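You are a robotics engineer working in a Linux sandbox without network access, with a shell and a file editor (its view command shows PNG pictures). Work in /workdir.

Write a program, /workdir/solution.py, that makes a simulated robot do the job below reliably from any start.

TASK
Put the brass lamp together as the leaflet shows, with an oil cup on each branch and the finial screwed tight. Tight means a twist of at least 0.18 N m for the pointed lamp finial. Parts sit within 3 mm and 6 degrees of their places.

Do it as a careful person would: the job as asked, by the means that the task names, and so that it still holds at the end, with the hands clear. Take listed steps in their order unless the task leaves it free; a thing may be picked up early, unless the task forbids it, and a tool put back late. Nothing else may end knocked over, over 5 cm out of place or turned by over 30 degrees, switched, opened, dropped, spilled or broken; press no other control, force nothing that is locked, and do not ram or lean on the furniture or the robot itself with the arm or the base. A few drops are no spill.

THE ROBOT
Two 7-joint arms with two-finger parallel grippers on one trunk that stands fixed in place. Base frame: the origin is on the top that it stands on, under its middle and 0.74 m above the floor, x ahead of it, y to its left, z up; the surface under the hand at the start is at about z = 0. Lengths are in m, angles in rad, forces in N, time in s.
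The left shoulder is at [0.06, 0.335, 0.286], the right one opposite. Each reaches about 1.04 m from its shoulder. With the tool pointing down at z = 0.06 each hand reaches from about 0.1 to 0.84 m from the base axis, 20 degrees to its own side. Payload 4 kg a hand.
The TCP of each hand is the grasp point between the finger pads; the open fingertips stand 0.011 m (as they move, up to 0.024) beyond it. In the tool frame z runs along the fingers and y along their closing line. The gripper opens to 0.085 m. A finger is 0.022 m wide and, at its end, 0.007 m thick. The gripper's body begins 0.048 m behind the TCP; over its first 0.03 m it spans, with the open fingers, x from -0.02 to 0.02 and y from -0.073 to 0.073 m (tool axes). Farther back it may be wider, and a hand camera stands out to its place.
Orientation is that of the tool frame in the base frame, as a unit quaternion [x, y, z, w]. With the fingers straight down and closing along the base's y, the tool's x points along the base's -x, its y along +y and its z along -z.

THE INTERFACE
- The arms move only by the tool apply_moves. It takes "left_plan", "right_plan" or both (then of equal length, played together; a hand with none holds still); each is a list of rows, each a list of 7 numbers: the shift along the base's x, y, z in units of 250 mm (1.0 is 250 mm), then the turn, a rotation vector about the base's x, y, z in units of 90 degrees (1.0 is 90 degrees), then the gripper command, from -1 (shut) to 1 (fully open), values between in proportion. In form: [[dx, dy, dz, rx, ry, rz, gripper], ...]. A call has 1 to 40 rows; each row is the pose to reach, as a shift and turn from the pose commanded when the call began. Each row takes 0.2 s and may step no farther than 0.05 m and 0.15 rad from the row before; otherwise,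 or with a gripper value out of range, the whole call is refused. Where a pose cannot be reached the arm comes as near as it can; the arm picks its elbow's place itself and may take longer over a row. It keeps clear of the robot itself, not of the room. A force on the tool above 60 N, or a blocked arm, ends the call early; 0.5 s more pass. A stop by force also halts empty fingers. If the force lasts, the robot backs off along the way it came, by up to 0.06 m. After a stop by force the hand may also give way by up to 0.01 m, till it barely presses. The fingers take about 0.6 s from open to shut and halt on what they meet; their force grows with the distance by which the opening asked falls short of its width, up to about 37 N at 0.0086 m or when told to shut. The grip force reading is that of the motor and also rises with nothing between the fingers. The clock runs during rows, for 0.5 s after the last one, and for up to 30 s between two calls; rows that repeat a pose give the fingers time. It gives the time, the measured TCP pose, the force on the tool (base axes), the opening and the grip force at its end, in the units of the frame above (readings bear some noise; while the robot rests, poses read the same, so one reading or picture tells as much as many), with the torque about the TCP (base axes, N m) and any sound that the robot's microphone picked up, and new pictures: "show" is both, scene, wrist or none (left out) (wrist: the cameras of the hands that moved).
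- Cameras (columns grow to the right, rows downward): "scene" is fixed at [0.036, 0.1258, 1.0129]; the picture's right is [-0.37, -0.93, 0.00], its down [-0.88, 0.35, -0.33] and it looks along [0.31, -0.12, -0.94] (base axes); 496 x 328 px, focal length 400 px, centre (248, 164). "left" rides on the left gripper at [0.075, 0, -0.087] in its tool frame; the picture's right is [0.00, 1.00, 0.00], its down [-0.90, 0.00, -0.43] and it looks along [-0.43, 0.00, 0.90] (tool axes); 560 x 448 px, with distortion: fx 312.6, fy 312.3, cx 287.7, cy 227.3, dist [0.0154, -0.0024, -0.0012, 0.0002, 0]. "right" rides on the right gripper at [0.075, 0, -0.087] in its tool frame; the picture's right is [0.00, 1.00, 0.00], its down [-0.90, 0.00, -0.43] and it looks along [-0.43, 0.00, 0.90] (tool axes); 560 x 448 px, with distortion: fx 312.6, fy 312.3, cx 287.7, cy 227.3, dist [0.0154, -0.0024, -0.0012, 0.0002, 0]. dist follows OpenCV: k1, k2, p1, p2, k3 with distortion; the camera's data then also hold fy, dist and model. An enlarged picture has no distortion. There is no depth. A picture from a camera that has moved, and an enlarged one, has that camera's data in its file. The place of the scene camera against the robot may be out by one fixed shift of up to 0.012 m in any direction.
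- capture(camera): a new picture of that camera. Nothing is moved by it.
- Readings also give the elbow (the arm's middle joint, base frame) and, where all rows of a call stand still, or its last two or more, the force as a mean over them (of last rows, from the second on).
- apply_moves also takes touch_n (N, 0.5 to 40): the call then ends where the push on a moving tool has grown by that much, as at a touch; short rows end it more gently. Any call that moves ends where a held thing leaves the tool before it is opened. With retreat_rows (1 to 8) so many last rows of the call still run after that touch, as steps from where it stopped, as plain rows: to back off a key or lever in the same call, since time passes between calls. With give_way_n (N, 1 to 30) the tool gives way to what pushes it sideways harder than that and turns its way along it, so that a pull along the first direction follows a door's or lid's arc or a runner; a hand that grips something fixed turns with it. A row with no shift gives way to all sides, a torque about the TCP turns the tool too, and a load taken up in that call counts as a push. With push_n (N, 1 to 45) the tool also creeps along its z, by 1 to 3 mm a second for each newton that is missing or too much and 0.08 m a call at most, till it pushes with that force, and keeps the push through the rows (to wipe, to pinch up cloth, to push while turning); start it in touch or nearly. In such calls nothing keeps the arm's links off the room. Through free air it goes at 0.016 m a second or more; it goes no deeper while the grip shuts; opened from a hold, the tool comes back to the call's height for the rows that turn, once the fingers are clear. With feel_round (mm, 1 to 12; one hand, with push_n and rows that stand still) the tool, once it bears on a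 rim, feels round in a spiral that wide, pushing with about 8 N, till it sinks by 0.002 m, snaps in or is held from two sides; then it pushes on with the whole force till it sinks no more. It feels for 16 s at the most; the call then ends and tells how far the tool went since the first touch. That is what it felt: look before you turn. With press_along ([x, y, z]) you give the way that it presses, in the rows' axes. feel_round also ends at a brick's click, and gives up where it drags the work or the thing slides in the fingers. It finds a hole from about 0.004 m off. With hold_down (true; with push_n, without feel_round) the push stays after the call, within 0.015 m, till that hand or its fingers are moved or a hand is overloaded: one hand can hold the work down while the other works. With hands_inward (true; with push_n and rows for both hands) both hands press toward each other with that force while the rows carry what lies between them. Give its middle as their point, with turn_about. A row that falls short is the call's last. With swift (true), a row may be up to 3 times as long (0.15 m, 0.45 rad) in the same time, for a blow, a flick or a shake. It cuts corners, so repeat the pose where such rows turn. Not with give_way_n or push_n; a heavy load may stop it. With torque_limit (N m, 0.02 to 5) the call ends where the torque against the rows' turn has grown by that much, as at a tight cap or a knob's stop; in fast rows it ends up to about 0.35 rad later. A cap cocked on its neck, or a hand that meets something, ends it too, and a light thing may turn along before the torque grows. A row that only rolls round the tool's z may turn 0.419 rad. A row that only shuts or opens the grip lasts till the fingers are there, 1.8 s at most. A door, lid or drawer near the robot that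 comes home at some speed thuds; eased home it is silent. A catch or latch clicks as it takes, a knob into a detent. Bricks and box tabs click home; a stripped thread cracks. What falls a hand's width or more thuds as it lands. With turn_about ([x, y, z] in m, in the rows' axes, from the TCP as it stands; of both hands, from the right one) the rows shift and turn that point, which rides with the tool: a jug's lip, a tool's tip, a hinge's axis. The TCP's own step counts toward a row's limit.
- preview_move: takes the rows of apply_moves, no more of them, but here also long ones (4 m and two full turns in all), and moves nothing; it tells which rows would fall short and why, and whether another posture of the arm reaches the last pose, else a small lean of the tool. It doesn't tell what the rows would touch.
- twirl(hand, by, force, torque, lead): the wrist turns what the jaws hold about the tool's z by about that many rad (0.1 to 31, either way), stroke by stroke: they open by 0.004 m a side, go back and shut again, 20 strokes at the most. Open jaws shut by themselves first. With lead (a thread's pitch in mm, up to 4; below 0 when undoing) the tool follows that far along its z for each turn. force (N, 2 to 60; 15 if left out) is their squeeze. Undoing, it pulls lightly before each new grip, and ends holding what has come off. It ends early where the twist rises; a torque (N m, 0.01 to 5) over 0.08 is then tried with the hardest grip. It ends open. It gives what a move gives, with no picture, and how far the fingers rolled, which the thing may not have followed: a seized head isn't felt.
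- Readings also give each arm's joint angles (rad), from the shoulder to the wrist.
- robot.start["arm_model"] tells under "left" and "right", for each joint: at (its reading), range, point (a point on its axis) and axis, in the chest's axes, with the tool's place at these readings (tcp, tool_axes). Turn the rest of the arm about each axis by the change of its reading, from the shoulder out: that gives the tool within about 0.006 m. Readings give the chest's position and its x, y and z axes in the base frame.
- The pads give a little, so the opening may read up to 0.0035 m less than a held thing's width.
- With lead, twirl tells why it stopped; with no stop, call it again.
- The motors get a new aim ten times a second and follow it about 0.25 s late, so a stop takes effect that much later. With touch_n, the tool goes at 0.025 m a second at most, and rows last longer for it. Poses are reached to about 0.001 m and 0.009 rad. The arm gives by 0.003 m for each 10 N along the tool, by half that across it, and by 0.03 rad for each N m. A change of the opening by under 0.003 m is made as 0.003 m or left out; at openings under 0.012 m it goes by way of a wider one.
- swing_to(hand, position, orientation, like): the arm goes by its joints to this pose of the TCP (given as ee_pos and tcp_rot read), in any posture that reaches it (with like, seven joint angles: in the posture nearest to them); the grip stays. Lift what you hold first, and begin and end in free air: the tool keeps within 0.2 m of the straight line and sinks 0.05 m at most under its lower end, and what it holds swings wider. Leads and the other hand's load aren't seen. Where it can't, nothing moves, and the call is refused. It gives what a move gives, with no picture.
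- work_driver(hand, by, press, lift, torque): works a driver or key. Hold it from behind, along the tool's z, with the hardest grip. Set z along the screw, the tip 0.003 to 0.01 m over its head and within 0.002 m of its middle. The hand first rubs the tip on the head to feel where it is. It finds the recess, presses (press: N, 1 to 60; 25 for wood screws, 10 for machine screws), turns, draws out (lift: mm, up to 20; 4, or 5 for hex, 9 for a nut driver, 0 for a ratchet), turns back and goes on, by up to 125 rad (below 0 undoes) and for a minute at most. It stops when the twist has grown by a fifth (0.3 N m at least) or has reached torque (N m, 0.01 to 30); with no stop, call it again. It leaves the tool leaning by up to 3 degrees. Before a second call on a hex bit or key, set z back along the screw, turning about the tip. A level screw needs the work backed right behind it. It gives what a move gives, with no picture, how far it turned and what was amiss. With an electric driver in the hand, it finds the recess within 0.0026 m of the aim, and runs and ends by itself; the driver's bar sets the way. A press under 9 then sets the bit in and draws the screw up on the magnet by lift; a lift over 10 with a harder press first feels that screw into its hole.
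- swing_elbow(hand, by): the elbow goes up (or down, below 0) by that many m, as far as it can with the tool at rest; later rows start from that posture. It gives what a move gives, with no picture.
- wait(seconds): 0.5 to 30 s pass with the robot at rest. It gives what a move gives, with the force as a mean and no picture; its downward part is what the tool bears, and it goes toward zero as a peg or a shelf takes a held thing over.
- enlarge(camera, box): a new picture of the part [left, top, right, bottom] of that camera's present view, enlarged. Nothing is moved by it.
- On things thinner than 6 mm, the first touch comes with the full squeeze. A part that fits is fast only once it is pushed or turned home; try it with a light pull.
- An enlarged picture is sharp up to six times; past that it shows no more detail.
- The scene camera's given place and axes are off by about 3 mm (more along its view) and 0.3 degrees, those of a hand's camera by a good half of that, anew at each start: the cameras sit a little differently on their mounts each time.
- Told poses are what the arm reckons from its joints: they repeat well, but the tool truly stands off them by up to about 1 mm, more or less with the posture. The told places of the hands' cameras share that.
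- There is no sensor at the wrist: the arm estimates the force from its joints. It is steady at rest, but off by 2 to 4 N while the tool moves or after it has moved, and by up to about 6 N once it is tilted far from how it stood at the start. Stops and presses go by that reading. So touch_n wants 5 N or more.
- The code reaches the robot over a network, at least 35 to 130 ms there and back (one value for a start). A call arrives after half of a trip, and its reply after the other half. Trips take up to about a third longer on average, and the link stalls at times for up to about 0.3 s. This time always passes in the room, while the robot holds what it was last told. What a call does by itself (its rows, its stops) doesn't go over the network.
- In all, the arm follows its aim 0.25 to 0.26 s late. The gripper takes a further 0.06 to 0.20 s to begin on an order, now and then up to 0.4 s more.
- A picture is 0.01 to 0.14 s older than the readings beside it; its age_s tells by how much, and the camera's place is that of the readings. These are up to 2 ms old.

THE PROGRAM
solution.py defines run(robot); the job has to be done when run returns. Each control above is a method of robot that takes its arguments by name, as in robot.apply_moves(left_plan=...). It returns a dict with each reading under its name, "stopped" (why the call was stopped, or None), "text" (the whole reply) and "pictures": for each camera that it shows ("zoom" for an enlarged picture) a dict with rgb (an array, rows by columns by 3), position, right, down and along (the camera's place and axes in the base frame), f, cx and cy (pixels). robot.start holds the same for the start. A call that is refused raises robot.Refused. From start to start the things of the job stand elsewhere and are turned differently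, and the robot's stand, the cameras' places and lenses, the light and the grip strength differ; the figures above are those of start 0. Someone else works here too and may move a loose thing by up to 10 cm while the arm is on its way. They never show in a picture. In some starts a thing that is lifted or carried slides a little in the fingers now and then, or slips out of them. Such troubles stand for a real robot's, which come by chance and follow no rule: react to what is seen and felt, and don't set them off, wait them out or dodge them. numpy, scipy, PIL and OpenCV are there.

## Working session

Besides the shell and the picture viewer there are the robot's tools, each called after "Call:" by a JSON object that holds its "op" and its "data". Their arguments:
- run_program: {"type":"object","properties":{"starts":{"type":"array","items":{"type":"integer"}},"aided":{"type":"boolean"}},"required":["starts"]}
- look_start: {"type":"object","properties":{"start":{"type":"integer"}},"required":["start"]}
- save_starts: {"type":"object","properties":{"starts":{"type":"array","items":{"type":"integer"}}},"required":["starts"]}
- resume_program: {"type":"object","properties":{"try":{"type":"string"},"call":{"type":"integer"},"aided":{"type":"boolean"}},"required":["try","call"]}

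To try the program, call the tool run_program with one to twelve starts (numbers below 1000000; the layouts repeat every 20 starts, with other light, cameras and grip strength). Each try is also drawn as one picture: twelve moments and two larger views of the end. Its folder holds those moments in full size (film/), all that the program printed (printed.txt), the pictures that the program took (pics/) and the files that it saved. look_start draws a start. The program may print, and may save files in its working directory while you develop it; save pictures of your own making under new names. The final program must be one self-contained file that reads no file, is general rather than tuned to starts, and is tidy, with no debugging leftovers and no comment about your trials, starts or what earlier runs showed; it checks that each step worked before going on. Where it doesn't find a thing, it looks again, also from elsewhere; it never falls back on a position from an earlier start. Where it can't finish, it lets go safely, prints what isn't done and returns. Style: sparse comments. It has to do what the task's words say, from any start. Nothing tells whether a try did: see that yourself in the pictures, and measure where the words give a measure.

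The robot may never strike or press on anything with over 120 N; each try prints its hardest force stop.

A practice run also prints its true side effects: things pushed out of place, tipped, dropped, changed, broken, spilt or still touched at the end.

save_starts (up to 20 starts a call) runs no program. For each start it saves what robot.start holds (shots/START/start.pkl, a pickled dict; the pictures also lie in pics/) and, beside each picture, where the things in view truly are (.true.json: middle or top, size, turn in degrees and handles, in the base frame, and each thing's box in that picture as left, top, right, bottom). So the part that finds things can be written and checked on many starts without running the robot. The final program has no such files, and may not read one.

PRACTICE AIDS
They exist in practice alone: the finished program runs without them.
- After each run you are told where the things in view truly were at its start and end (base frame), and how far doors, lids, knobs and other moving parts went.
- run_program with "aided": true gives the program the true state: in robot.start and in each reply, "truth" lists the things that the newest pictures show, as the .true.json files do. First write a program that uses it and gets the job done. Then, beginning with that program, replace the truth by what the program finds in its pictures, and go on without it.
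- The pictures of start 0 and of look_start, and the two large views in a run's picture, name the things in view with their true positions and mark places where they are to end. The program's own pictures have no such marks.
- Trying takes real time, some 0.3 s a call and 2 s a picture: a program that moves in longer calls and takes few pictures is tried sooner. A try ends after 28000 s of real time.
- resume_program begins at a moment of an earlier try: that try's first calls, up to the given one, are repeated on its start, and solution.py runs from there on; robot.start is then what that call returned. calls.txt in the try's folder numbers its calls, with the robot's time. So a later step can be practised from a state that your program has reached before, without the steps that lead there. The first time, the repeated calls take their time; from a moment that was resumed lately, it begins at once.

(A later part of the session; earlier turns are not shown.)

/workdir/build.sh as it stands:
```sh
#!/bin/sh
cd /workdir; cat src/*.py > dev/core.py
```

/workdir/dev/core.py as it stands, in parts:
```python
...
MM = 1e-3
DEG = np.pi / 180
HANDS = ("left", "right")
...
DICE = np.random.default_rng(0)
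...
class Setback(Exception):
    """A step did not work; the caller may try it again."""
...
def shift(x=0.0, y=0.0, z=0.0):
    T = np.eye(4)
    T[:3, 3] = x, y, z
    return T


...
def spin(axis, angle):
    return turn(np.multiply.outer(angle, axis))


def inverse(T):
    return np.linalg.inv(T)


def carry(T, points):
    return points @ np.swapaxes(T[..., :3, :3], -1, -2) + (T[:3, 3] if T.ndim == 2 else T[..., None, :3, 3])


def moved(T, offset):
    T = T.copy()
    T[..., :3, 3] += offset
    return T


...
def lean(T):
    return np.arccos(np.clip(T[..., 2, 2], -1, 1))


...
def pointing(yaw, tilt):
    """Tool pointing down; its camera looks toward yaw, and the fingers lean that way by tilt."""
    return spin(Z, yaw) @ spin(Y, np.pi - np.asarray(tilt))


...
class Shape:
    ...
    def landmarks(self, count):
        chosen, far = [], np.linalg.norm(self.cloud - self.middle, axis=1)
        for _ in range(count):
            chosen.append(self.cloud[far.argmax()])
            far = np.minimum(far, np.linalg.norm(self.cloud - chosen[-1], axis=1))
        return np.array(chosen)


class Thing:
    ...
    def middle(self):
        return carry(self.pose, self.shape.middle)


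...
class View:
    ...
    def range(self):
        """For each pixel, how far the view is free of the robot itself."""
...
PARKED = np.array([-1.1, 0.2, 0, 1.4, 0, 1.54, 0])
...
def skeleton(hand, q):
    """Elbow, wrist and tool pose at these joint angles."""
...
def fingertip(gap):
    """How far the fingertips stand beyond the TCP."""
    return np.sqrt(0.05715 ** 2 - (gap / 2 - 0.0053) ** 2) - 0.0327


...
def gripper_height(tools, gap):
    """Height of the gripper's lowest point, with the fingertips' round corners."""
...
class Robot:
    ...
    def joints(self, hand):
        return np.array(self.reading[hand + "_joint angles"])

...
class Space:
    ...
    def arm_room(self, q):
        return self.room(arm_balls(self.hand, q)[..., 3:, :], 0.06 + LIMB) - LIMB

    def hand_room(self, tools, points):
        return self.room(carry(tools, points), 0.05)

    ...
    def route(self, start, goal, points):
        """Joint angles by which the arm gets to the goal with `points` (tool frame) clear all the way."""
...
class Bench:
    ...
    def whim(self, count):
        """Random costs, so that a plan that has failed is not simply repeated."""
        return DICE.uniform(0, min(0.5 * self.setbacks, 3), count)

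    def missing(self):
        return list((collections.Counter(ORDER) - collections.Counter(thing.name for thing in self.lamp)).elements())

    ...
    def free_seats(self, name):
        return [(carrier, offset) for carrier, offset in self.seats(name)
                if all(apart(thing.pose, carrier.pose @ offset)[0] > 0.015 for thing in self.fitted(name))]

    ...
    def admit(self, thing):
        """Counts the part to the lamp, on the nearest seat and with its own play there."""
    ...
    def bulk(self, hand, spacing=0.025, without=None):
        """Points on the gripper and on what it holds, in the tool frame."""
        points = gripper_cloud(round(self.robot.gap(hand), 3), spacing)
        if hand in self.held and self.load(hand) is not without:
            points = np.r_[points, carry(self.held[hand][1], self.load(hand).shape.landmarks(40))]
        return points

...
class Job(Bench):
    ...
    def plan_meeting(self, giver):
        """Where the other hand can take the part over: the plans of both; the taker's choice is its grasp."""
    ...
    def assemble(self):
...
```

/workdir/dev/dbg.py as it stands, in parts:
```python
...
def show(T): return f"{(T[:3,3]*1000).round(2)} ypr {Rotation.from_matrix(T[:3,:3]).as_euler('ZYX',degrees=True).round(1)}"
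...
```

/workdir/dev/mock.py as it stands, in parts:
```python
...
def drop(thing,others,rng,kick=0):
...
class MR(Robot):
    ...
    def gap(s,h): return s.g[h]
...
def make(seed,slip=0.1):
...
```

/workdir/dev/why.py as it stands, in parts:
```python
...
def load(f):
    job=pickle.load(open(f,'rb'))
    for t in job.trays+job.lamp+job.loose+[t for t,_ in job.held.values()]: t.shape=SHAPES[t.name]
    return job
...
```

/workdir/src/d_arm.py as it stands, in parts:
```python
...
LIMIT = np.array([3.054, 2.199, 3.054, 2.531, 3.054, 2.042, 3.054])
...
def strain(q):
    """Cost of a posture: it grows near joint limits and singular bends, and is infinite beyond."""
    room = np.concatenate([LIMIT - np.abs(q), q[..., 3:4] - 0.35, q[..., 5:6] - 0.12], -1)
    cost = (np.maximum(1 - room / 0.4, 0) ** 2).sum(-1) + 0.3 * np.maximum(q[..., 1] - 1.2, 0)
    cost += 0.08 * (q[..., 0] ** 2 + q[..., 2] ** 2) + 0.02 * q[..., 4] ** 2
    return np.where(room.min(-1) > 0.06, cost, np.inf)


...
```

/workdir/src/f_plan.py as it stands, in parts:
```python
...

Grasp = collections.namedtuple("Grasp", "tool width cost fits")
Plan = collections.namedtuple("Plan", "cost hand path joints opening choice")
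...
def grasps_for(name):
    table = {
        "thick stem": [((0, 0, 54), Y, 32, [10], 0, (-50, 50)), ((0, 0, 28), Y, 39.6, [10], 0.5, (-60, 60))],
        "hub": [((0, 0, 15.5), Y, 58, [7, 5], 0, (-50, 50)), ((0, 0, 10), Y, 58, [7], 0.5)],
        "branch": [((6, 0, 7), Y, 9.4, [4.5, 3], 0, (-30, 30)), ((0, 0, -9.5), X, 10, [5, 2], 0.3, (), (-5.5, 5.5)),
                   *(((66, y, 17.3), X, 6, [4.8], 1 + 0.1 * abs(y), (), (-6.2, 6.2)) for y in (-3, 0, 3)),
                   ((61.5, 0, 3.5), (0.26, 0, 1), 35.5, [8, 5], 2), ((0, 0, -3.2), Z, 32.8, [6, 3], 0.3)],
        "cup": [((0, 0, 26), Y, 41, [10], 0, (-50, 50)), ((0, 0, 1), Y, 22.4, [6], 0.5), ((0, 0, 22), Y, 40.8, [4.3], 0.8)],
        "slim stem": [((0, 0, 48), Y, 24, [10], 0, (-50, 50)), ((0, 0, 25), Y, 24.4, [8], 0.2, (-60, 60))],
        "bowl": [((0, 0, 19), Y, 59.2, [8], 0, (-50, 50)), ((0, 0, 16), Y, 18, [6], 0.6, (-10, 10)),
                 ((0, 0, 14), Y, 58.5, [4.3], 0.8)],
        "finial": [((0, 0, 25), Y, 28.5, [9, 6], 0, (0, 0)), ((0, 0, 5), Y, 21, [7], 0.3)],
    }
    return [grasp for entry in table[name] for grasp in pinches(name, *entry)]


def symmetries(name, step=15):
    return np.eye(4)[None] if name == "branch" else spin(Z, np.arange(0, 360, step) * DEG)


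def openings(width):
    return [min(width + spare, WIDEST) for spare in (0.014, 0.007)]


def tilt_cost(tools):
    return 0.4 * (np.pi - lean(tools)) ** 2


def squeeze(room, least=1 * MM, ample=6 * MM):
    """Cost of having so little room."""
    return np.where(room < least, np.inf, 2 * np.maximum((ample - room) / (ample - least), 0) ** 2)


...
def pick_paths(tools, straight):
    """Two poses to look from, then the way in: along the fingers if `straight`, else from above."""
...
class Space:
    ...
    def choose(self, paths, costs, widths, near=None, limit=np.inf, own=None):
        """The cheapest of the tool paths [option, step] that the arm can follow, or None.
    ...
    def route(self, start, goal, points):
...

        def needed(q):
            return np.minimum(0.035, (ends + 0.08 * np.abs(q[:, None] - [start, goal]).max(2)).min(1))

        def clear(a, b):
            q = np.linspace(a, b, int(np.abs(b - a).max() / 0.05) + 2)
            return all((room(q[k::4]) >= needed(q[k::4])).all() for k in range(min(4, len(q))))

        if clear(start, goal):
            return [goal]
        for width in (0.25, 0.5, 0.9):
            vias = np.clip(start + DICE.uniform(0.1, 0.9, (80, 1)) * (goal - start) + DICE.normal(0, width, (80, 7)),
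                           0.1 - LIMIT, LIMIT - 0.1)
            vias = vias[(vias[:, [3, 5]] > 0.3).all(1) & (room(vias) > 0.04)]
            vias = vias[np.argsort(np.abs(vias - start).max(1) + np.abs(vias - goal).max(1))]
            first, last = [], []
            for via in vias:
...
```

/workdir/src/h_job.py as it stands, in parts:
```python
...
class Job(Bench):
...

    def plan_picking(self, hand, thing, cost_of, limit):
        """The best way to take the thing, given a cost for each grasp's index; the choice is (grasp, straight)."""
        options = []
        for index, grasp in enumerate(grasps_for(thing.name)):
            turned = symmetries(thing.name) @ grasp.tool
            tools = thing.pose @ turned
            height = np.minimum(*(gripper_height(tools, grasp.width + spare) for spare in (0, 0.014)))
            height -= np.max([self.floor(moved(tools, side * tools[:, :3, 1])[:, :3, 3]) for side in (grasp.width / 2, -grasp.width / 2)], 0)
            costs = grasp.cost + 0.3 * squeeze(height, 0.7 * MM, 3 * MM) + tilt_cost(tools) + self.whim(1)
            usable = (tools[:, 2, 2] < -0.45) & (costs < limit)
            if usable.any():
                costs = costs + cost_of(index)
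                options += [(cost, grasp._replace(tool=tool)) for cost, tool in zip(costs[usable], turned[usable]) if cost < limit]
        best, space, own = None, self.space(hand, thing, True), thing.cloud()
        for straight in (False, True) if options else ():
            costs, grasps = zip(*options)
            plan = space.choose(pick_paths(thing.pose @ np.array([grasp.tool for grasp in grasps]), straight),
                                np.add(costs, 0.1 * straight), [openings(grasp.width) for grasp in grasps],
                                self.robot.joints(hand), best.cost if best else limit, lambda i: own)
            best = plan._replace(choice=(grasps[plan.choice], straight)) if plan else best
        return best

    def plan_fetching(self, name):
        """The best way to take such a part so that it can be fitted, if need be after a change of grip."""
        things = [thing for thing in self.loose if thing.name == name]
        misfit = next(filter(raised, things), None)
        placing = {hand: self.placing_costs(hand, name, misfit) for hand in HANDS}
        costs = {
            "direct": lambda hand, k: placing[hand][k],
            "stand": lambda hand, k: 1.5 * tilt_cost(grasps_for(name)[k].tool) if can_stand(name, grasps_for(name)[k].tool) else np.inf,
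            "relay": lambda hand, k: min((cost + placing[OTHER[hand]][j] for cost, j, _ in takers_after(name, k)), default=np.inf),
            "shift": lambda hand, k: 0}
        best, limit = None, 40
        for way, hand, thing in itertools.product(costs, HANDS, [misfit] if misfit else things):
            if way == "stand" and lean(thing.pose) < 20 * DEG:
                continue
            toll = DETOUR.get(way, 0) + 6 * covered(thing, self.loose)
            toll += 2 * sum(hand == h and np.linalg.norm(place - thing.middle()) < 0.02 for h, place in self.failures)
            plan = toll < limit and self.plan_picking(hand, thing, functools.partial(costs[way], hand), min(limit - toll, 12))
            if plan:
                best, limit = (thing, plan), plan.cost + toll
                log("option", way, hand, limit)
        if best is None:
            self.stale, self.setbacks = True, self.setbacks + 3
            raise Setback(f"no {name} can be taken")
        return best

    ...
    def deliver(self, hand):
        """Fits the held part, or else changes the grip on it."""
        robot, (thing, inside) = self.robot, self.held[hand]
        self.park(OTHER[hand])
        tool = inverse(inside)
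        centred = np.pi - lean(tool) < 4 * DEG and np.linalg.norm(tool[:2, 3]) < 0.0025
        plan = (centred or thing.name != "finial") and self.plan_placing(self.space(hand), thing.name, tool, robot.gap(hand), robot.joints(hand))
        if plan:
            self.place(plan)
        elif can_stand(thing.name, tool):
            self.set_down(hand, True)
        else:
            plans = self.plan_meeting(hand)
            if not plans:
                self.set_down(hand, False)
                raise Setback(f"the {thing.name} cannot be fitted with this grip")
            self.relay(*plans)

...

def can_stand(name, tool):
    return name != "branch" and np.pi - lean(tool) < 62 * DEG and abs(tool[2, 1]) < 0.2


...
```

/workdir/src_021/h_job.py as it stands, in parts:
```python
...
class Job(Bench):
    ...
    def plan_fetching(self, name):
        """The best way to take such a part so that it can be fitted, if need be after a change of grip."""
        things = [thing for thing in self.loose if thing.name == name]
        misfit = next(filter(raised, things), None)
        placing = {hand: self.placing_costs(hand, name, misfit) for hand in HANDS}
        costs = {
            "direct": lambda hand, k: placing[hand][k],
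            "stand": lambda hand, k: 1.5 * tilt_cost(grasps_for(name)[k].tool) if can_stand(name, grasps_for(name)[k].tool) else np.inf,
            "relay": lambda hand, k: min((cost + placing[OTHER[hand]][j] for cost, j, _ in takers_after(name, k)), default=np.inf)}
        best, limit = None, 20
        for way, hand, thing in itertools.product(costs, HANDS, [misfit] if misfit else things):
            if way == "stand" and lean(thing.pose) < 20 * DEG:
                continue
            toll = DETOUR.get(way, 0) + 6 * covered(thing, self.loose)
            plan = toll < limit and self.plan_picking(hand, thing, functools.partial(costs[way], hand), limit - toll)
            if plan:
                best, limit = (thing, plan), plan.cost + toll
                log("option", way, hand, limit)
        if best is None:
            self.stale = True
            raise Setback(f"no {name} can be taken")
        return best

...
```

View /workdir/tmp/a.png

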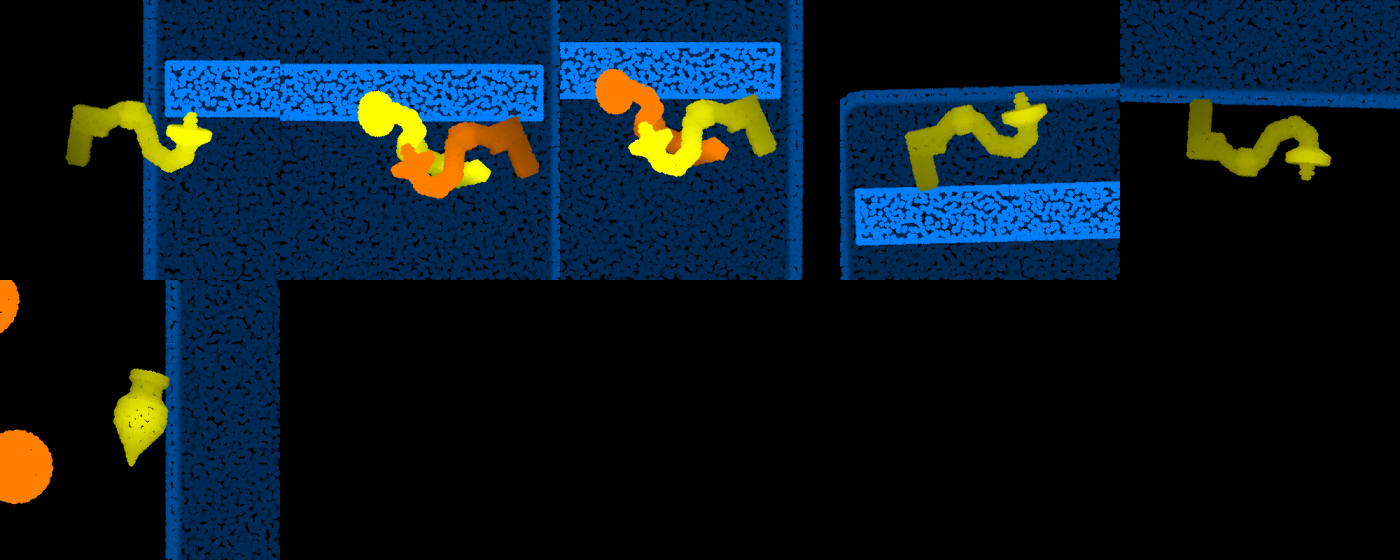

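```bash
cd /workdir; python - <<'E'
def sub(f,a,b,n=1):
    s=open(f).read(); assert s.count(a)>=1,(f,a); assert n==0 or s.count(a)==n,(f,a,s.count(a)); open(f,'w').write(s.replace(a,b))
f='src/f_plan.py'
sub(f,'''((0, 0, -9.5), X, 10, [5, 2], 0.3, (), (-5.5, 5.5)),''','''((0, 0, -9.5), X, 10, [5, 2], 0.3, (), (-5.5, 5.5)),
                   ((0, 0, -9.5), X, 10, [0.7], 1.3, (), (-4, 4)),''')
sub(f,''', ((0, 0, -3.2), Z, 32.8, [6, 3], 0.3)],''','],')
sub(f,'''((0, 0, 5), Y, 21, [7], 0.3)],''','''((0, 0, 25), Y, 28.5, [3.5], 1.5), ((0, 0, 5), Y, 21, [7], 0.3)],''')
sub(f,'''def symmetries(''','''def rough_grasps(thing):
    """Any pinches from above in which the pads meet the part about face to face."""
    grasps, cloud = [], thing.cloud()
    for yaw, tilt, point in itertools.product(range(0, 180, 15), (0, 30, -30), carry(thing.pose, thing.shape.landmarks(40))):
        tips = moved(pointing(yaw * DEG, tilt * DEG), point)
        local = carry(inverse(tips), cloud)
        for depth, span in itertools.product((0, 0.004), (0.014, 0.04)):
            x, y, z = local[(np.abs(local[:, :2]) < (0.011, span)).all(1) & (local[:, 2] < depth)].T
            inner = (np.abs(x) < 0.008) & (z < depth - 0.003)
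            sides = [np.c_[x, z][inner & (side * y > (side * y).max(initial=-1) - MM)] for side in (1, -1)]
            if all(map(len, sides)) and np.ptp(y) > 0.005:
                width, skew = np.ptp(y), cKDTree(sides[0]).query(sides[1])[0].min()
                tool = inverse(thing.pose) @ tips @ shift(0, y.min() + width / 2, depth - fingertip(width))
                cost = 5 * skew / width + 30 * np.linalg.norm(carry(inverse(tool), thing.shape.middle)[:2])
                grasps += [Grasp(tool @ spin(Z, half), width, cost, False) for half in (0, np.pi) if skew < 0.3 * width]
    return grasps


def symmetries(''')
f='src/h_job.py'
s=open(f).read()
a=s.index('    def plan_picking'); b=s.index('    def plan_fetching')
s=s[:a]+'''    def plan_picking(self, hand, thing, cost_of, limit):
        """The best way to take the thing, given a cost for each grasp's index, or else by any pinch.

        The choice is (grasp, whether to go in along the fingers).
        """
        options = []
        turns = symmetries(thing.name) if cost_of else np.eye(4)[None]
        for index, grasp in enumerate(grasps_for(thing.name) if cost_of else rough_grasps(thing)):
            tools = thing.pose @ turns @ grasp.tool
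            floor = np.maximum(*(self.floor((tools @ shift(y=side * grasp.width))[:, :3, 3]) for side in (0.5, -0.5)))
            shut, wide, narrow = (gripper_height(tools, gap) - floor for gap in (grasp.width, *openings(grasp.width)))
            costs = 0.4 * squeeze(np.minimum(shut, narrow), 0.3 * MM, 3 * MM) + grasp.cost + tilt_cost(tools) + self.whim(1)
            for k in np.nonzero((tools[:, 2, 2] < -0.45) & (costs < limit))[0]:
                options.append((costs[k] + (cost_of(index) if cost_of else 0), grasp._replace(tool=turns[k] @ grasp.tool),
                                openings(grasp.width)[int(wide[k] < 1.5 * MM):]))
        options = [option for option in options if option[0] < limit]
        best, space, own = None, self.space(hand, thing, True), thing.cloud()
        for straight in (False, True) if options else ():
            costs, grasps, widths = zip(*options)
            plan = space.choose(pick_paths(thing.pose @ np.array([grasp.tool for grasp in grasps]), straight),
                                np.add(costs, 0.1 * straight), widths, self.robot.joints(hand),
                                best.cost if best else limit, lambda i: own)
            best = plan._replace(choice=(grasps[plan.choice], straight)) if plan else best
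        return best

'''+s[b:]
open(f,'w').write(s)
sub(f,'''default=np.inf),
            "shift": lambda hand, k: 0}''','''default=np.inf)}''')
sub(f,'''itertools.product(costs, HANDS,''','''itertools.product([*costs, "shift"], HANDS,''')
sub(f,'''            plan = toll < limit and self.plan_picking(hand, thing, functools.partial(costs[way], hand), min(limit - toll, 12))''','''            cost_of = way in costs and functools.cache(functools.partial(costs[way], hand))
            plan = toll < limit and self.plan_picking(hand, thing, cost_of, min(limit - toll, 12))''')
E
./build.sh; cat > tmp/t6.py <<'E'
import sys; sys.path.insert(0,'/workdir/dev')
from why import *
for f in '1_1 2_1 5_2 4_2'.split():
    job=load(f'/workdir/tmp/mock_{f}.pkl'); job.setbacks=0; core.log=lambda *a: print('   ',a); t0=time.time()
    try:
        t,p=job.plan_fetching(job.missing()[0]); print(f,p.cost,p.hand,p.choice[0][1:],carry(p.choice[0].tool,np.zeros(3)).round(3),time.time()-t0)
    except Setback as e: print(f,e,time.time()-t0)
job=load('/workdir/tmp/mock_3_2.pkl'); print(job.held.keys(),job.robot.q,[job.robot.tool(h)[:3,3] for h in HANDS])
E
python tmp/t6.py
```

```text
    ('option', 'relay', 'left', np.float64(8.80049515347163))
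1_1 6.30049515347163 left (0.01, 1.3, False) [ 0.    -0.024 -0.009] 18.313746452331543
    ('option', 'shift', 'left', np.float64(11.229411611014934))
2_1 1.2294116110149331 left (np.float64(0.0712553825538936), np.float64(0.2964868254567815), False) [ 0.044 -0.013  0.003] 11.908042192459106
    ('option', 'shift', 'left', np.float64(11.689326962474803))
    ('option', 'shift', 'right', np.float64(11.326902222825632))
5_2 1.3269022228256317 right (np.float64(0.03988543311443976), np.float64(0.7275275413250685), False) [0.062 0.019 0.   ] 10.079543828964233
    ('option', 'shift', 'left', np.float64(10.898131585377925))
    ('option', 'shift', 'right', np.float64(10.741969338889797))
4_2 0.7419693388897977 right (np.float64(0.05315355536047783), np.float64(0.1314386104840442), False) [-0.014 -0.018  0.029] 22.59075927734375
dict_keys(['left']) {'left': array([0.214, 0.736, 0.   , 1.532, 0.107, 1.434, 0.965]), 'right': array([-1.1  ,  0.2  ,  0.   ,  1.4  ,  0.   ,  1.54 , -1.209])} [array([0.419, 0.29 , 0.135]), array([ 0.241, -0.69 ,  0.38 ])]
```

```bash
cd /workdir; cat > tmp/t6.py <<'E'
import sys; sys.path.insert(0,'/workdir/dev')
from why import *
job=load('/workdir/tmp/mock_3_2.pkl'); job.setbacks=0
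give,take=job.plan_meeting('left'); sp=job.space('left'); a,b=job.robot.q['left'],give.joints[0]
print(a,b)
for q in np.linspace(a,b,12): print(skeleton('left',q)[2][:3,3],sp.arm_room(q).round(3),sp.hand_room(skeleton('left',q)[2],job.bulk('left')).round(3))
for i in range(5):
    try: print(len(sp.route(a,b,job.bulk('left'))))
    except Setback as e: print(e)
E
python tmp/t6.py
```

```text
[0.214 0.736 0.    1.532 0.107 1.434 0.965] [ 2.255  1.315  0.6    1.485  0.854  1.315 -1.974]
[0.419 0.29  0.135] 0.099 0.094
[0.417 0.264 0.119] 0.117 0.077
[0.415 0.237 0.107] 0.148 0.026
[0.413 0.207 0.098] 0.169 0.005
[0.411 0.173 0.094] 0.027 0.001
[0.406 0.135 0.093] -0.019 0.001
[0.396 0.091 0.095] -0.035 0.001
[0.38  0.042 0.101] -0.019 0.001
[ 0.353 -0.011  0.109] -0.082 0.0
[ 0.314 -0.065  0.121] -0.052 0.001
[ 0.26  -0.117  0.134] 0.008 0.013
[ 0.192 -0.163  0.149] 0.099 0.038
the left arm finds no free way
the left arm finds no free way
the left arm finds no free way
the left arm finds no free way
the left arm finds no free way
```

```bash
cd /workdir; python - <<'E'
def sub(f,a,b,n=1):
    s=open(f).read(); assert s.count(a)>=1,(f,a); assert n==0 or s.count(a)==n,(f,a,s.count(a)); open(f,'w').write(s.replace(a,b))
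f='src/d_arm.py'
sub(f,'[LIMIT - np.abs(q), q[..., 3:4] - 0.35,','[LIMIT - np.abs(q), 1.8 - q[..., :1], q[..., 3:4] - 0.35,')
sub(f,'''it grows near joint limits and singular bends, and is infinite beyond."""''','''it grows near joint limits, singular bends and the trunk, and is infinite beyond."""''')
E
./build.sh; rm tmp/mock_*; cat > dev/mk.sh <<'E'
#!/bin/sh
# mk.sh from to : mock runs on two cores
cd /workdir; export OMP_NUM_THREADS=1 OPENBLAS_NUM_THREADS=1
seq $1 $2 | xargs -P2 -n2 python dev/mock.py > tmp/m.txt 2>&1
E
chmod +x dev/mk.sh; timeout 570 dev/mk.sh 0 9; cat tmp/m.txt
```

```text
0 OK 102s sw98 huL1 brR3 relay brL6 relay brL2 relay brR5 relay brL1 rest !branch cannot be fitted with t@deliver brL4 relay cuR0 !cup~rig@fetch cuR0 !cup~rig@fetch cuR0 cuR1 !cup~rig@fetch cuL1 cuR1 slL1 boL0 fiL1
2 OK 121s sw80 huR1 brR2 relay brL3 relay brR4 relay brR4 relay brL1 rest !branch cannot be fitted with t@deliver brR4 relay cuL0 !cup~lef@fetch cuR0 cuR1 relay slL0 boL0 fiR1 rest fiL0
3 OK 81s sw74 huL1 !hub~lef@fetch huL1 brL3 brL4 relay brR3 relay brL4 relay brL1 relay cuR0 slR0 boR0 fiL2 rest fiR2 rest fiR0
1 OK 137s sw87 thR1 huR0 brR1 relay brL4 relay brL6 !branch~@fetch brL5 relay brR1 relay brL1 relay cuR0 cuR1 slR0 boR0 !bowl~ri@fetch boR1 fiR1 rest !finial~@deliver fiR4 rest fiR0 rest fiR0 rest fiR0 rest fiR1
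4 OK 111s sw87 huR1 brL1 relay brR3 relay brL1 relay brR1 relay brL3 relay cuR0 cuL0 slL0 boL0 fiR4 !finial~@fetch fiR1 relay
6 OK 119s sw103 huL1 brL4 relay brL4 relay brL6 relay brR2 rest !branch cannot be fitted with t@deliver brR4 relay !branch~@deliver brR4 !branch~@fetch brR4 relay brR4 !branch~@fetch brR4 relay cuL0 cuR0 slL1 boL0 fiL1
5 OK 86s sw110 thR1 huR0 !hub~rig@fetch huL1 brR2 relay brR3 relay brL4 relay brL4 relay brR1 relay !branch~@deliver brL4 relay cuR0 cuL1 slL0 boL0 fiR1 rest fiR1 rest fiL0
7 OK 165s sw152 thR1 huR0 brR2 relay !branch~@deliver brL3 relay !branch~@deliver brL4 relay brR4 relay !branch~@deliver brR4 relay !branch~@deliver brR4 relay brL4 relay brR6 !right arm finds no free way@fetch brL1 rest !branch cannot be fitted with t@deliver brR4 relay !branch~@deliver brL5 relay brL1 rest !branch cannot be fitted with t@deli
8 OK 126s sw131 huR1 brR2 relay brR3 relay !branch~@deliver brL4 relay !branch~@deliver brR4 brL4 relay brL1 rest !branch cannot be fitted with t@deliver brR4 relay brL4 relay !branch~@deliver brL4 relay !branch~@deliver brL3 !branch~@fetch brL3 relay cuR0 slL1 boL0 fiR1 rest fiR0
```

```bash
cd /workdir; cat > tmp/t6.py <<'E'
import sys; sys.path.insert(0,'/workdir/dev')
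from why import *
from run import fmt
job=make(3); on=[0]
def log(*a):
    if job.missing()==['finial'] and a[0] in('option','pick','rest','SETBACK','place'): print(*map(fmt,a))
    if a[0]=='rest' and job.missing()==['finial']:
        h=next(iter(job.held)); t=inverse(job.held[h][1]); print('   tool',show(t),job.robot.gap(h))
core.log=log; job.assemble()
E
python tmp/t6.py | cut -c1-170
```

```text
option stand left 3.681
pick finial left 2.181 0.0425 (0.0285 0 False) False 21.3 [ 0.206 -0.157  0.019] 80.19 [ 1.28  0.97 -0.24  0.91  0.16  1.65 -2.91]
rest finial False 0.4262 [ 0.316 -0.267  0.013]
   tool [-12.33   3.3   32.37] ypr [ 165.   60. -180.] 0.0285
option stand right 3.122
pick finial right 1.622 0.0425 (0.0285 0.3 False) False 40.15 [ 0.3   -0.294  0.019] 80.04 [-0.94  0.39  0.    2.41 -0.57  0.97 -0.38]
rest finial True 0.607 [ 0.376 -0.256  0.004]
   tool [-5.7   9.88 38.59] ypr [-60. -40. 180.] 0.0285
option direct left 0.4381
option direct right 0.404
pick finial right 0.404 0.0425 (0.0285 0 True) False 0 [ 0.376 -0.256  0.031] 0 [-0.09  0.31 -0.6   2.07  0.24  0.82  2.57]
place finial right 0.1935 0.0425 0 [ 0.77  0.44 -0.    1.44 -0.    1.27  2.11]
```

```bash
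cd /workdir; python - <<'E'
def sub(f,a,b,n=1):
    s=open(f).read(); assert s.count(a)>=1,(f,a); assert n==0 or s.count(a)==n,(f,a,s.count(a)); open(f,'w').write(s.replace(a,b))
f='src/h_job.py'
sub(f,'''def can_stand(name, tool):
    return name != "branch" and np.pi - lean(tool) < 62 * DEG and abs(tool[2, 1]) < 0.2
''','''def standing_cost(name, tool, width):
    """What it costs to stand the part up with the tool at that pose on it."""
    possible = name != "branch" and np.pi - lean(tool) < 62 * DEG and abs(tool[2, 1]) < 0.2
    return 1.5 * tilt_cost(tool) + squeeze(gripper_height(tool, width + 0.007), 2 * MM) if possible else np.inf
''')
sub(f,'''1.5 * tilt_cost(grasps_for(name)[k].tool) if can_stand(name, grasps_for(name)[k].tool) else np.inf,''','''standing_cost(name, *grasps_for(name)[k][:2]),''')
sub(f,'elif can_stand(thing.name, tool):','elif np.isfinite(standing_cost(thing.name, tool, robot.gap(hand))):')
E
./build.sh; cat > tmp/t6.py <<'E'
import sys; sys.path.insert(0,'/workdir/dev')
from why import *
from run import fmt
job=make(int(sys.argv[1])); job.slip=0
while len(job.lamp)<15:
    n=job.missing()[0]; t=[t for t in job.loose if t.name==n][0]; job.loose.remove(t); c,o=job.free_seats(n)[0]; t.pose=c.pose@o; job.admit(t)
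rng=np.random.default_rng(0); fin=job.loose[0]; lamp=list(job.lamp)
for k in range(14):
    job.lamp=list(lamp); job.loose=[fin]; job.held={}; job.tight=job.checked=False; job.setbacks=0; job.failures=[]
    T=shift(rng.uniform(.1,.45),rng.uniform(-.4,.3),.08); T[:3,:3]=Rotation.random(random_state=k).as_matrix(); fin.pose=T; drop(fin,job.trays+job.lamp,rng,2)
    ev=[]
    def log(*a):
        if a[0]=='option': ev.append(a[1][:2]+a[2][0])
        if a[0]=='pick': ev.append(f'[{a[3]:.1f}]')
        if a[0] in('rest','relay'): ev.append(a[0]+str(a[2])[:1])
        if a[0]=='SETBACK': ev.append('!'+str(a[1]))
    core.log=log; p=fin.middle().round(2); l=round(lean(fin.pose)/DEG); job.assemble(); print(p,l,job.checked,' '.join(ev)[:230],flush=True)
    for h in HANDS: job.robot.q[h]=PARKED.copy()
E
export OMP_NUM_THREADS=1; python tmp/t6.py 1 > tmp/m1.txt 2>&1 & python tmp/t6.py 3 > tmp/m2.txt 2>&1; wait; cat tmp/m1.txt tmp/m2.txt
```

```text
[ 0.34 -0.23  0.02] 80 True str [0.7] restT dir [0.5]
[0.47 0.05 0.01] 81 True stl [1.1] restT dir [0.8]
[ 0.42 -0.41  0.02] 81 True str rer [2.3] relay0
[0.16 0.23 0.01] 80 True rel rer [2.5] relay0
[ 0.16 -0.34  0.01] 81 True str [4.5] restT dir [0.5]
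[0.27 0.29 0.01] 81 True stl [2.8] restT dir [0.5]
[ 0.43 -0.14  0.01] 81 True str [0.9] restT dir [0.5]
[ 0.21 -0.05  0.01] 81 True rel rer [2.6] relay0
[ 0.22 -0.21  0.01] 81 False stl [5.6] !the left arm finds no free way stl [5.7] !the left arm finds no free way stl [5.8] !the left arm finds no free way stl [6.8] !the left arm finds no free way stl [6.4] !the left arm finds no free way stl [8.1] !the left 
[ 0.41 -0.16  0.01] 80 True rel rer [2.3] relay0
[ 0.37 -0.24  0.01] 81 True rel rer [2.3] relay0
[ 0.13 -0.05  0.01] 81 True str [2.8] restT dir [0.8]
[ 0.29 -0.24  0.01] 81 True str [0.9] restT dir [0.5]
[ 0.34 -0.24  0.01] 81 True stl str [2.4] restT dir [1.5]
[ 0.34 -0.23  0.02] 80 True str [0.7] restT dil dir [0.4]
[0.41 0.05 0.01] 80 True stl [1.3] restT dil dir [0.5]
[ 0.42 -0.41  0.02] 81 True str [1.0] restT dil dir [0.4]
[0.16 0.23 0.01] 80 True rel rer [2.5] relay0
[ 0.16 -0.34  0.01] 81 True str [4.5] restT dil dir [0.4]
[0.26 0.28 0.02] 81 True stl str [1.1] restT dir [0.5]
[ 0.31 -0.14  0.01] 81 True stl [1.8] !the left arm finds no free way stl [1.8] !the left arm finds no free way stl rer [4.8] relay0 !the right arm finds no free way relay0
[ 0.21 -0.05  0.01] 81 True rel rer [2.6] relay0 !the right arm finds no free way relay0
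[ 0.3  -0.21  0.02] 81 True str [1.1] restT dir [0.5]
[ 0.4  -0.2   0.02] 81 True stl [3.1] restT dil [0.6]
[ 0.36 -0.23  0.02] 81 True stl [1.5] restT dir [1.2]
[ 0.13 -0.05  0.01] 81 True str [2.8] restT dil [0.4]
[ 0.27 -0.27  0.02] 80 True stl str [0.7] restT dil dir [0.4]
[ 0.31 -0.23  0.02] 80 True rel [2.3] relay0
```

```bash
cd /workdir; python - <<'E'
f='src/f_plan.py'
s=open(f).read()
a=s.index('        if clear(start, goal):')
s=s[:a]+'''        def nearest(ways, q):
            return ways[np.linalg.norm((np.array([way[-1] for way in ways]) - q) * LEVERS, axis=1).argmin()]

        def shortened(way):
            k = next(k for k in range(len(way) - 1, 0, -1) if k == 1 or clear(way[0], way[k]))
            return [way[k]] + (shortened(way[k:]) if k < len(way) - 1 else [])

        if clear(start, goal):
            return [goal]
        trees = [[start]], [[goal]]
        for k in range(1500):
            target = start + DICE.uniform() * (goal - start) + DICE.normal(0, min(0.3 + k / 400, 1), 7)
            target = np.clip(target, LOWEST, LIMIT - 0.1)
            way = nearest(trees[k % 2], target)
            q = way[-1] + (target - way[-1]) * min(DICE.uniform(0.1, 0.8) / np.abs(target - way[-1]).max(), 1)
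            if clear(way[-1], q):
                trees[k % 2].append(way + [q])
                there, back = (nearest(tree, q) for tree in trees)
                if clear(there[-1], back[-1]):
                    return shortened(there + back[::-1])
        raise Setback(f"the {self.hand} arm finds no free way")
'''
s=s.replace('''Grasp = collections''','''LEVERS = np.array([1, 1.2, 0.8, 1, 0.6, 0.6, 0.2])   # how far each joint moves the hand, roughly
LOWEST = np.where([0, 0, 0, 1, 0, 1, 0], 0.3, 0.1 - LIMIT)

Grasp = collections''',1)
open(f,'w').write(s)
E
./build.sh; sed -i 's/^job=make/import time\nR=Space.route\ndef route(s,a,b,p):\n    t=time.time(); w=R(s,a,b,p)\n    if len(w)>1: ev.append(f"via{len(w)}:{time.time()-t:.1f}s:{np.abs(np.diff([a]+w,axis=0)).max(1).sum():.1f}\/{np.abs(a-b).max():.1f}")\n    return w\nSpace.route=route\njob=make/' tmp/t6.py; export OMP_NUM_THREADS=1; python tmp/t6.py 1 > tmp/m1.txt 2>&1 & python tmp/t6.py 3 > tmp/m2.txt 2>&1; wait; cat tmp/m1.txt tmp/m2.txt | grep 'via\|!'
```

```text
[ 0.34 -0.23  0.02] 80 True str [0.7] via2:0.0s:1.8/1.0 restT via2:0.1s:2.2/2.2 dir [0.5] via2:0.1s:1.1/1.1
[0.47 0.05 0.01] 81 True stl [1.1] restT via2:0.2s:3.6/3.3 dir [0.8] via3:0.1s:2.0/1.9 via2:0.1s:1.4/1.1 via2:0.1s:1.7/1.5
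[ 0.42 -0.41  0.02] 81 True str rer [2.3] relay0 via3:0.2s:1.6/1.0 via2:0.0s:2.4/2.4 via2:0.1s:1.5/1.2
[0.16 0.23 0.01] 80 True rel rer [2.5] relay0 via2:0.0s:2.7/2.7 via2:0.1s:1.6/1.6 via2:0.2s:1.8/1.4
[ 0.16 -0.34  0.01] 81 True str [4.5] restT dir [0.5] via2:0.1s:1.2/1.1
[0.27 0.29 0.01] 81 True stl [2.8] via2:0.0s:1.7/1.2 restT via2:0.1s:1.7/1.5 dir [0.5] via2:0.2s:1.9/1.9 via2:0.1s:1.1/0.7
[ 0.43 -0.14  0.01] 81 True str [0.9] restT via3:0.2s:2.1/2.1 dir [0.5] via2:0.1s:1.4/1.1
[ 0.21 -0.05  0.01] 81 True rel rer [2.6] via2:0.3s:1.4/0.9 relay0 via2:0.1s:2.6/2.6 via2:0.0s:1.0/0.8 via2:0.1s:1.4/1.2
[ 0.22 -0.21  0.01] 81 True stl [5.6] via3:1.5s:3.9/2.1 restT via4:1.3s:3.7/2.3 dir [0.5] via2:0.1s:2.1/2.1 via2:0.0s:0.9/0.7
[ 0.41 -0.16  0.01] 80 True rel rer [2.2] relay0 via2:0.1s:1.9/1.9 via2:0.0s:1.2/0.9 via2:0.0s:1.9/1.6 via2:0.2s:1.5/1.2
[ 0.37 -0.24  0.01] 81 True rel rer [2.3] relay0 via2:0.3s:2.9/2.8 via2:0.0s:2.7/2.7 via2:0.0s:1.7/1.6 via2:0.1s:1.6/1.4
[ 0.13 -0.05  0.01] 81 True str [2.8] via2:0.1s:1.4/1.0 restT via2:1.4s:3.1/3.1 dir [0.8] via3:0.2s:1.7/1.0
[ 0.29 -0.24  0.01] 81 True str [0.9] restT via2:0.1s:2.2/2.2 dir [0.5] via2:0.2s:1.3/1.1
[ 0.34 -0.24  0.01] 81 True stl str [2.4] restT via2:0.2s:2.3/2.3 dir [1.5] via2:0.1s:1.8/1.5
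[ 0.34 -0.23  0.02] 80 True str [0.7] via2:0.0s:1.8/1.0 restT dil dir [0.4] via2:0.1s:1.1/0.9
[0.41 0.05 0.01] 80 True stl [1.3] restT via2:0.2s:3.0/2.6 dil dir [0.5] via3:0.1s:2.3/1.9 via2:0.0s:1.3/0.8 via2:0.1s:1.3/1.0
[ 0.42 -0.41  0.02] 81 True str [1.0] restT dil dir [0.4] via2:0.1s:1.4/0.9
[0.16 0.23 0.01] 80 True rel rer [2.5] relay0 via3:0.6s:2.6/1.8 via3:0.0s:1.8/1.0 via2:0.2s:1.1/1.0
[ 0.16 -0.34  0.01] 81 True str [4.5] restT dil dir [0.4] via2:0.2s:1.2/0.9
[0.26 0.28 0.02] 81 True stl str [1.1] via2:0.2s:1.3/1.0 restT via2:0.4s:1.8/1.5 dir [0.5] via2:0.0s:1.2/1.0 via2:0.1s:1.3/1.2
[ 0.31 -0.14  0.01] 81 True stl [1.8] via3:0.5s:2.6/2.2 restT via2:0.4s:2.1/1.8 dil [0.5] via2:0.1s:0.9/0.8
[ 0.21 -0.05  0.01] 81 True rel rer [2.6] via2:0.2s:1.0/0.7 relay0 via4:1.4s:2.3/1.3 via2:0.0s:1.6/1.0 via2:0.2s:1.3/1.0
[ 0.3  -0.21  0.02] 81 True str [1.1] restT dir [0.5] via2:0.1s:1.2/0.6
[ 0.4  -0.2   0.02] 81 True stl [3.1] via3:0.2s:2.6/2.3 restT via3:0.1s:1.9/1.5 dil [0.6] via2:0.0s:1.3/1.0
[ 0.36 -0.23  0.02] 81 True stl [1.5] via2:0.1s:2.4/2.3 restT via2:0.1s:1.9/1.7 dir [1.2] via2:0.2s:2.2/2.0 via2:0.0s:1.2/1.2
[ 0.13 -0.05  0.01] 81 True str [2.8] via2:0.3s:1.3/1.0 restT via3:0.4s:2.5/2.0 dil [0.4] via2:0.0s:0.9/0.8 via3:0.1s:3.0/2.1
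[ 0.27 -0.27  0.02] 80 True stl str [0.7] restT dil dir [0.4] via2:0.1s:1.4/0.9
[ 0.31 -0.23  0.02] 80 True rel [2.3] via2:0.1s:2.4/2.4 relay0 via3:0.4s:2.4/1.6 via2:0.0s:1.3/0.7 via2:0.1s:1.1/0.8
```

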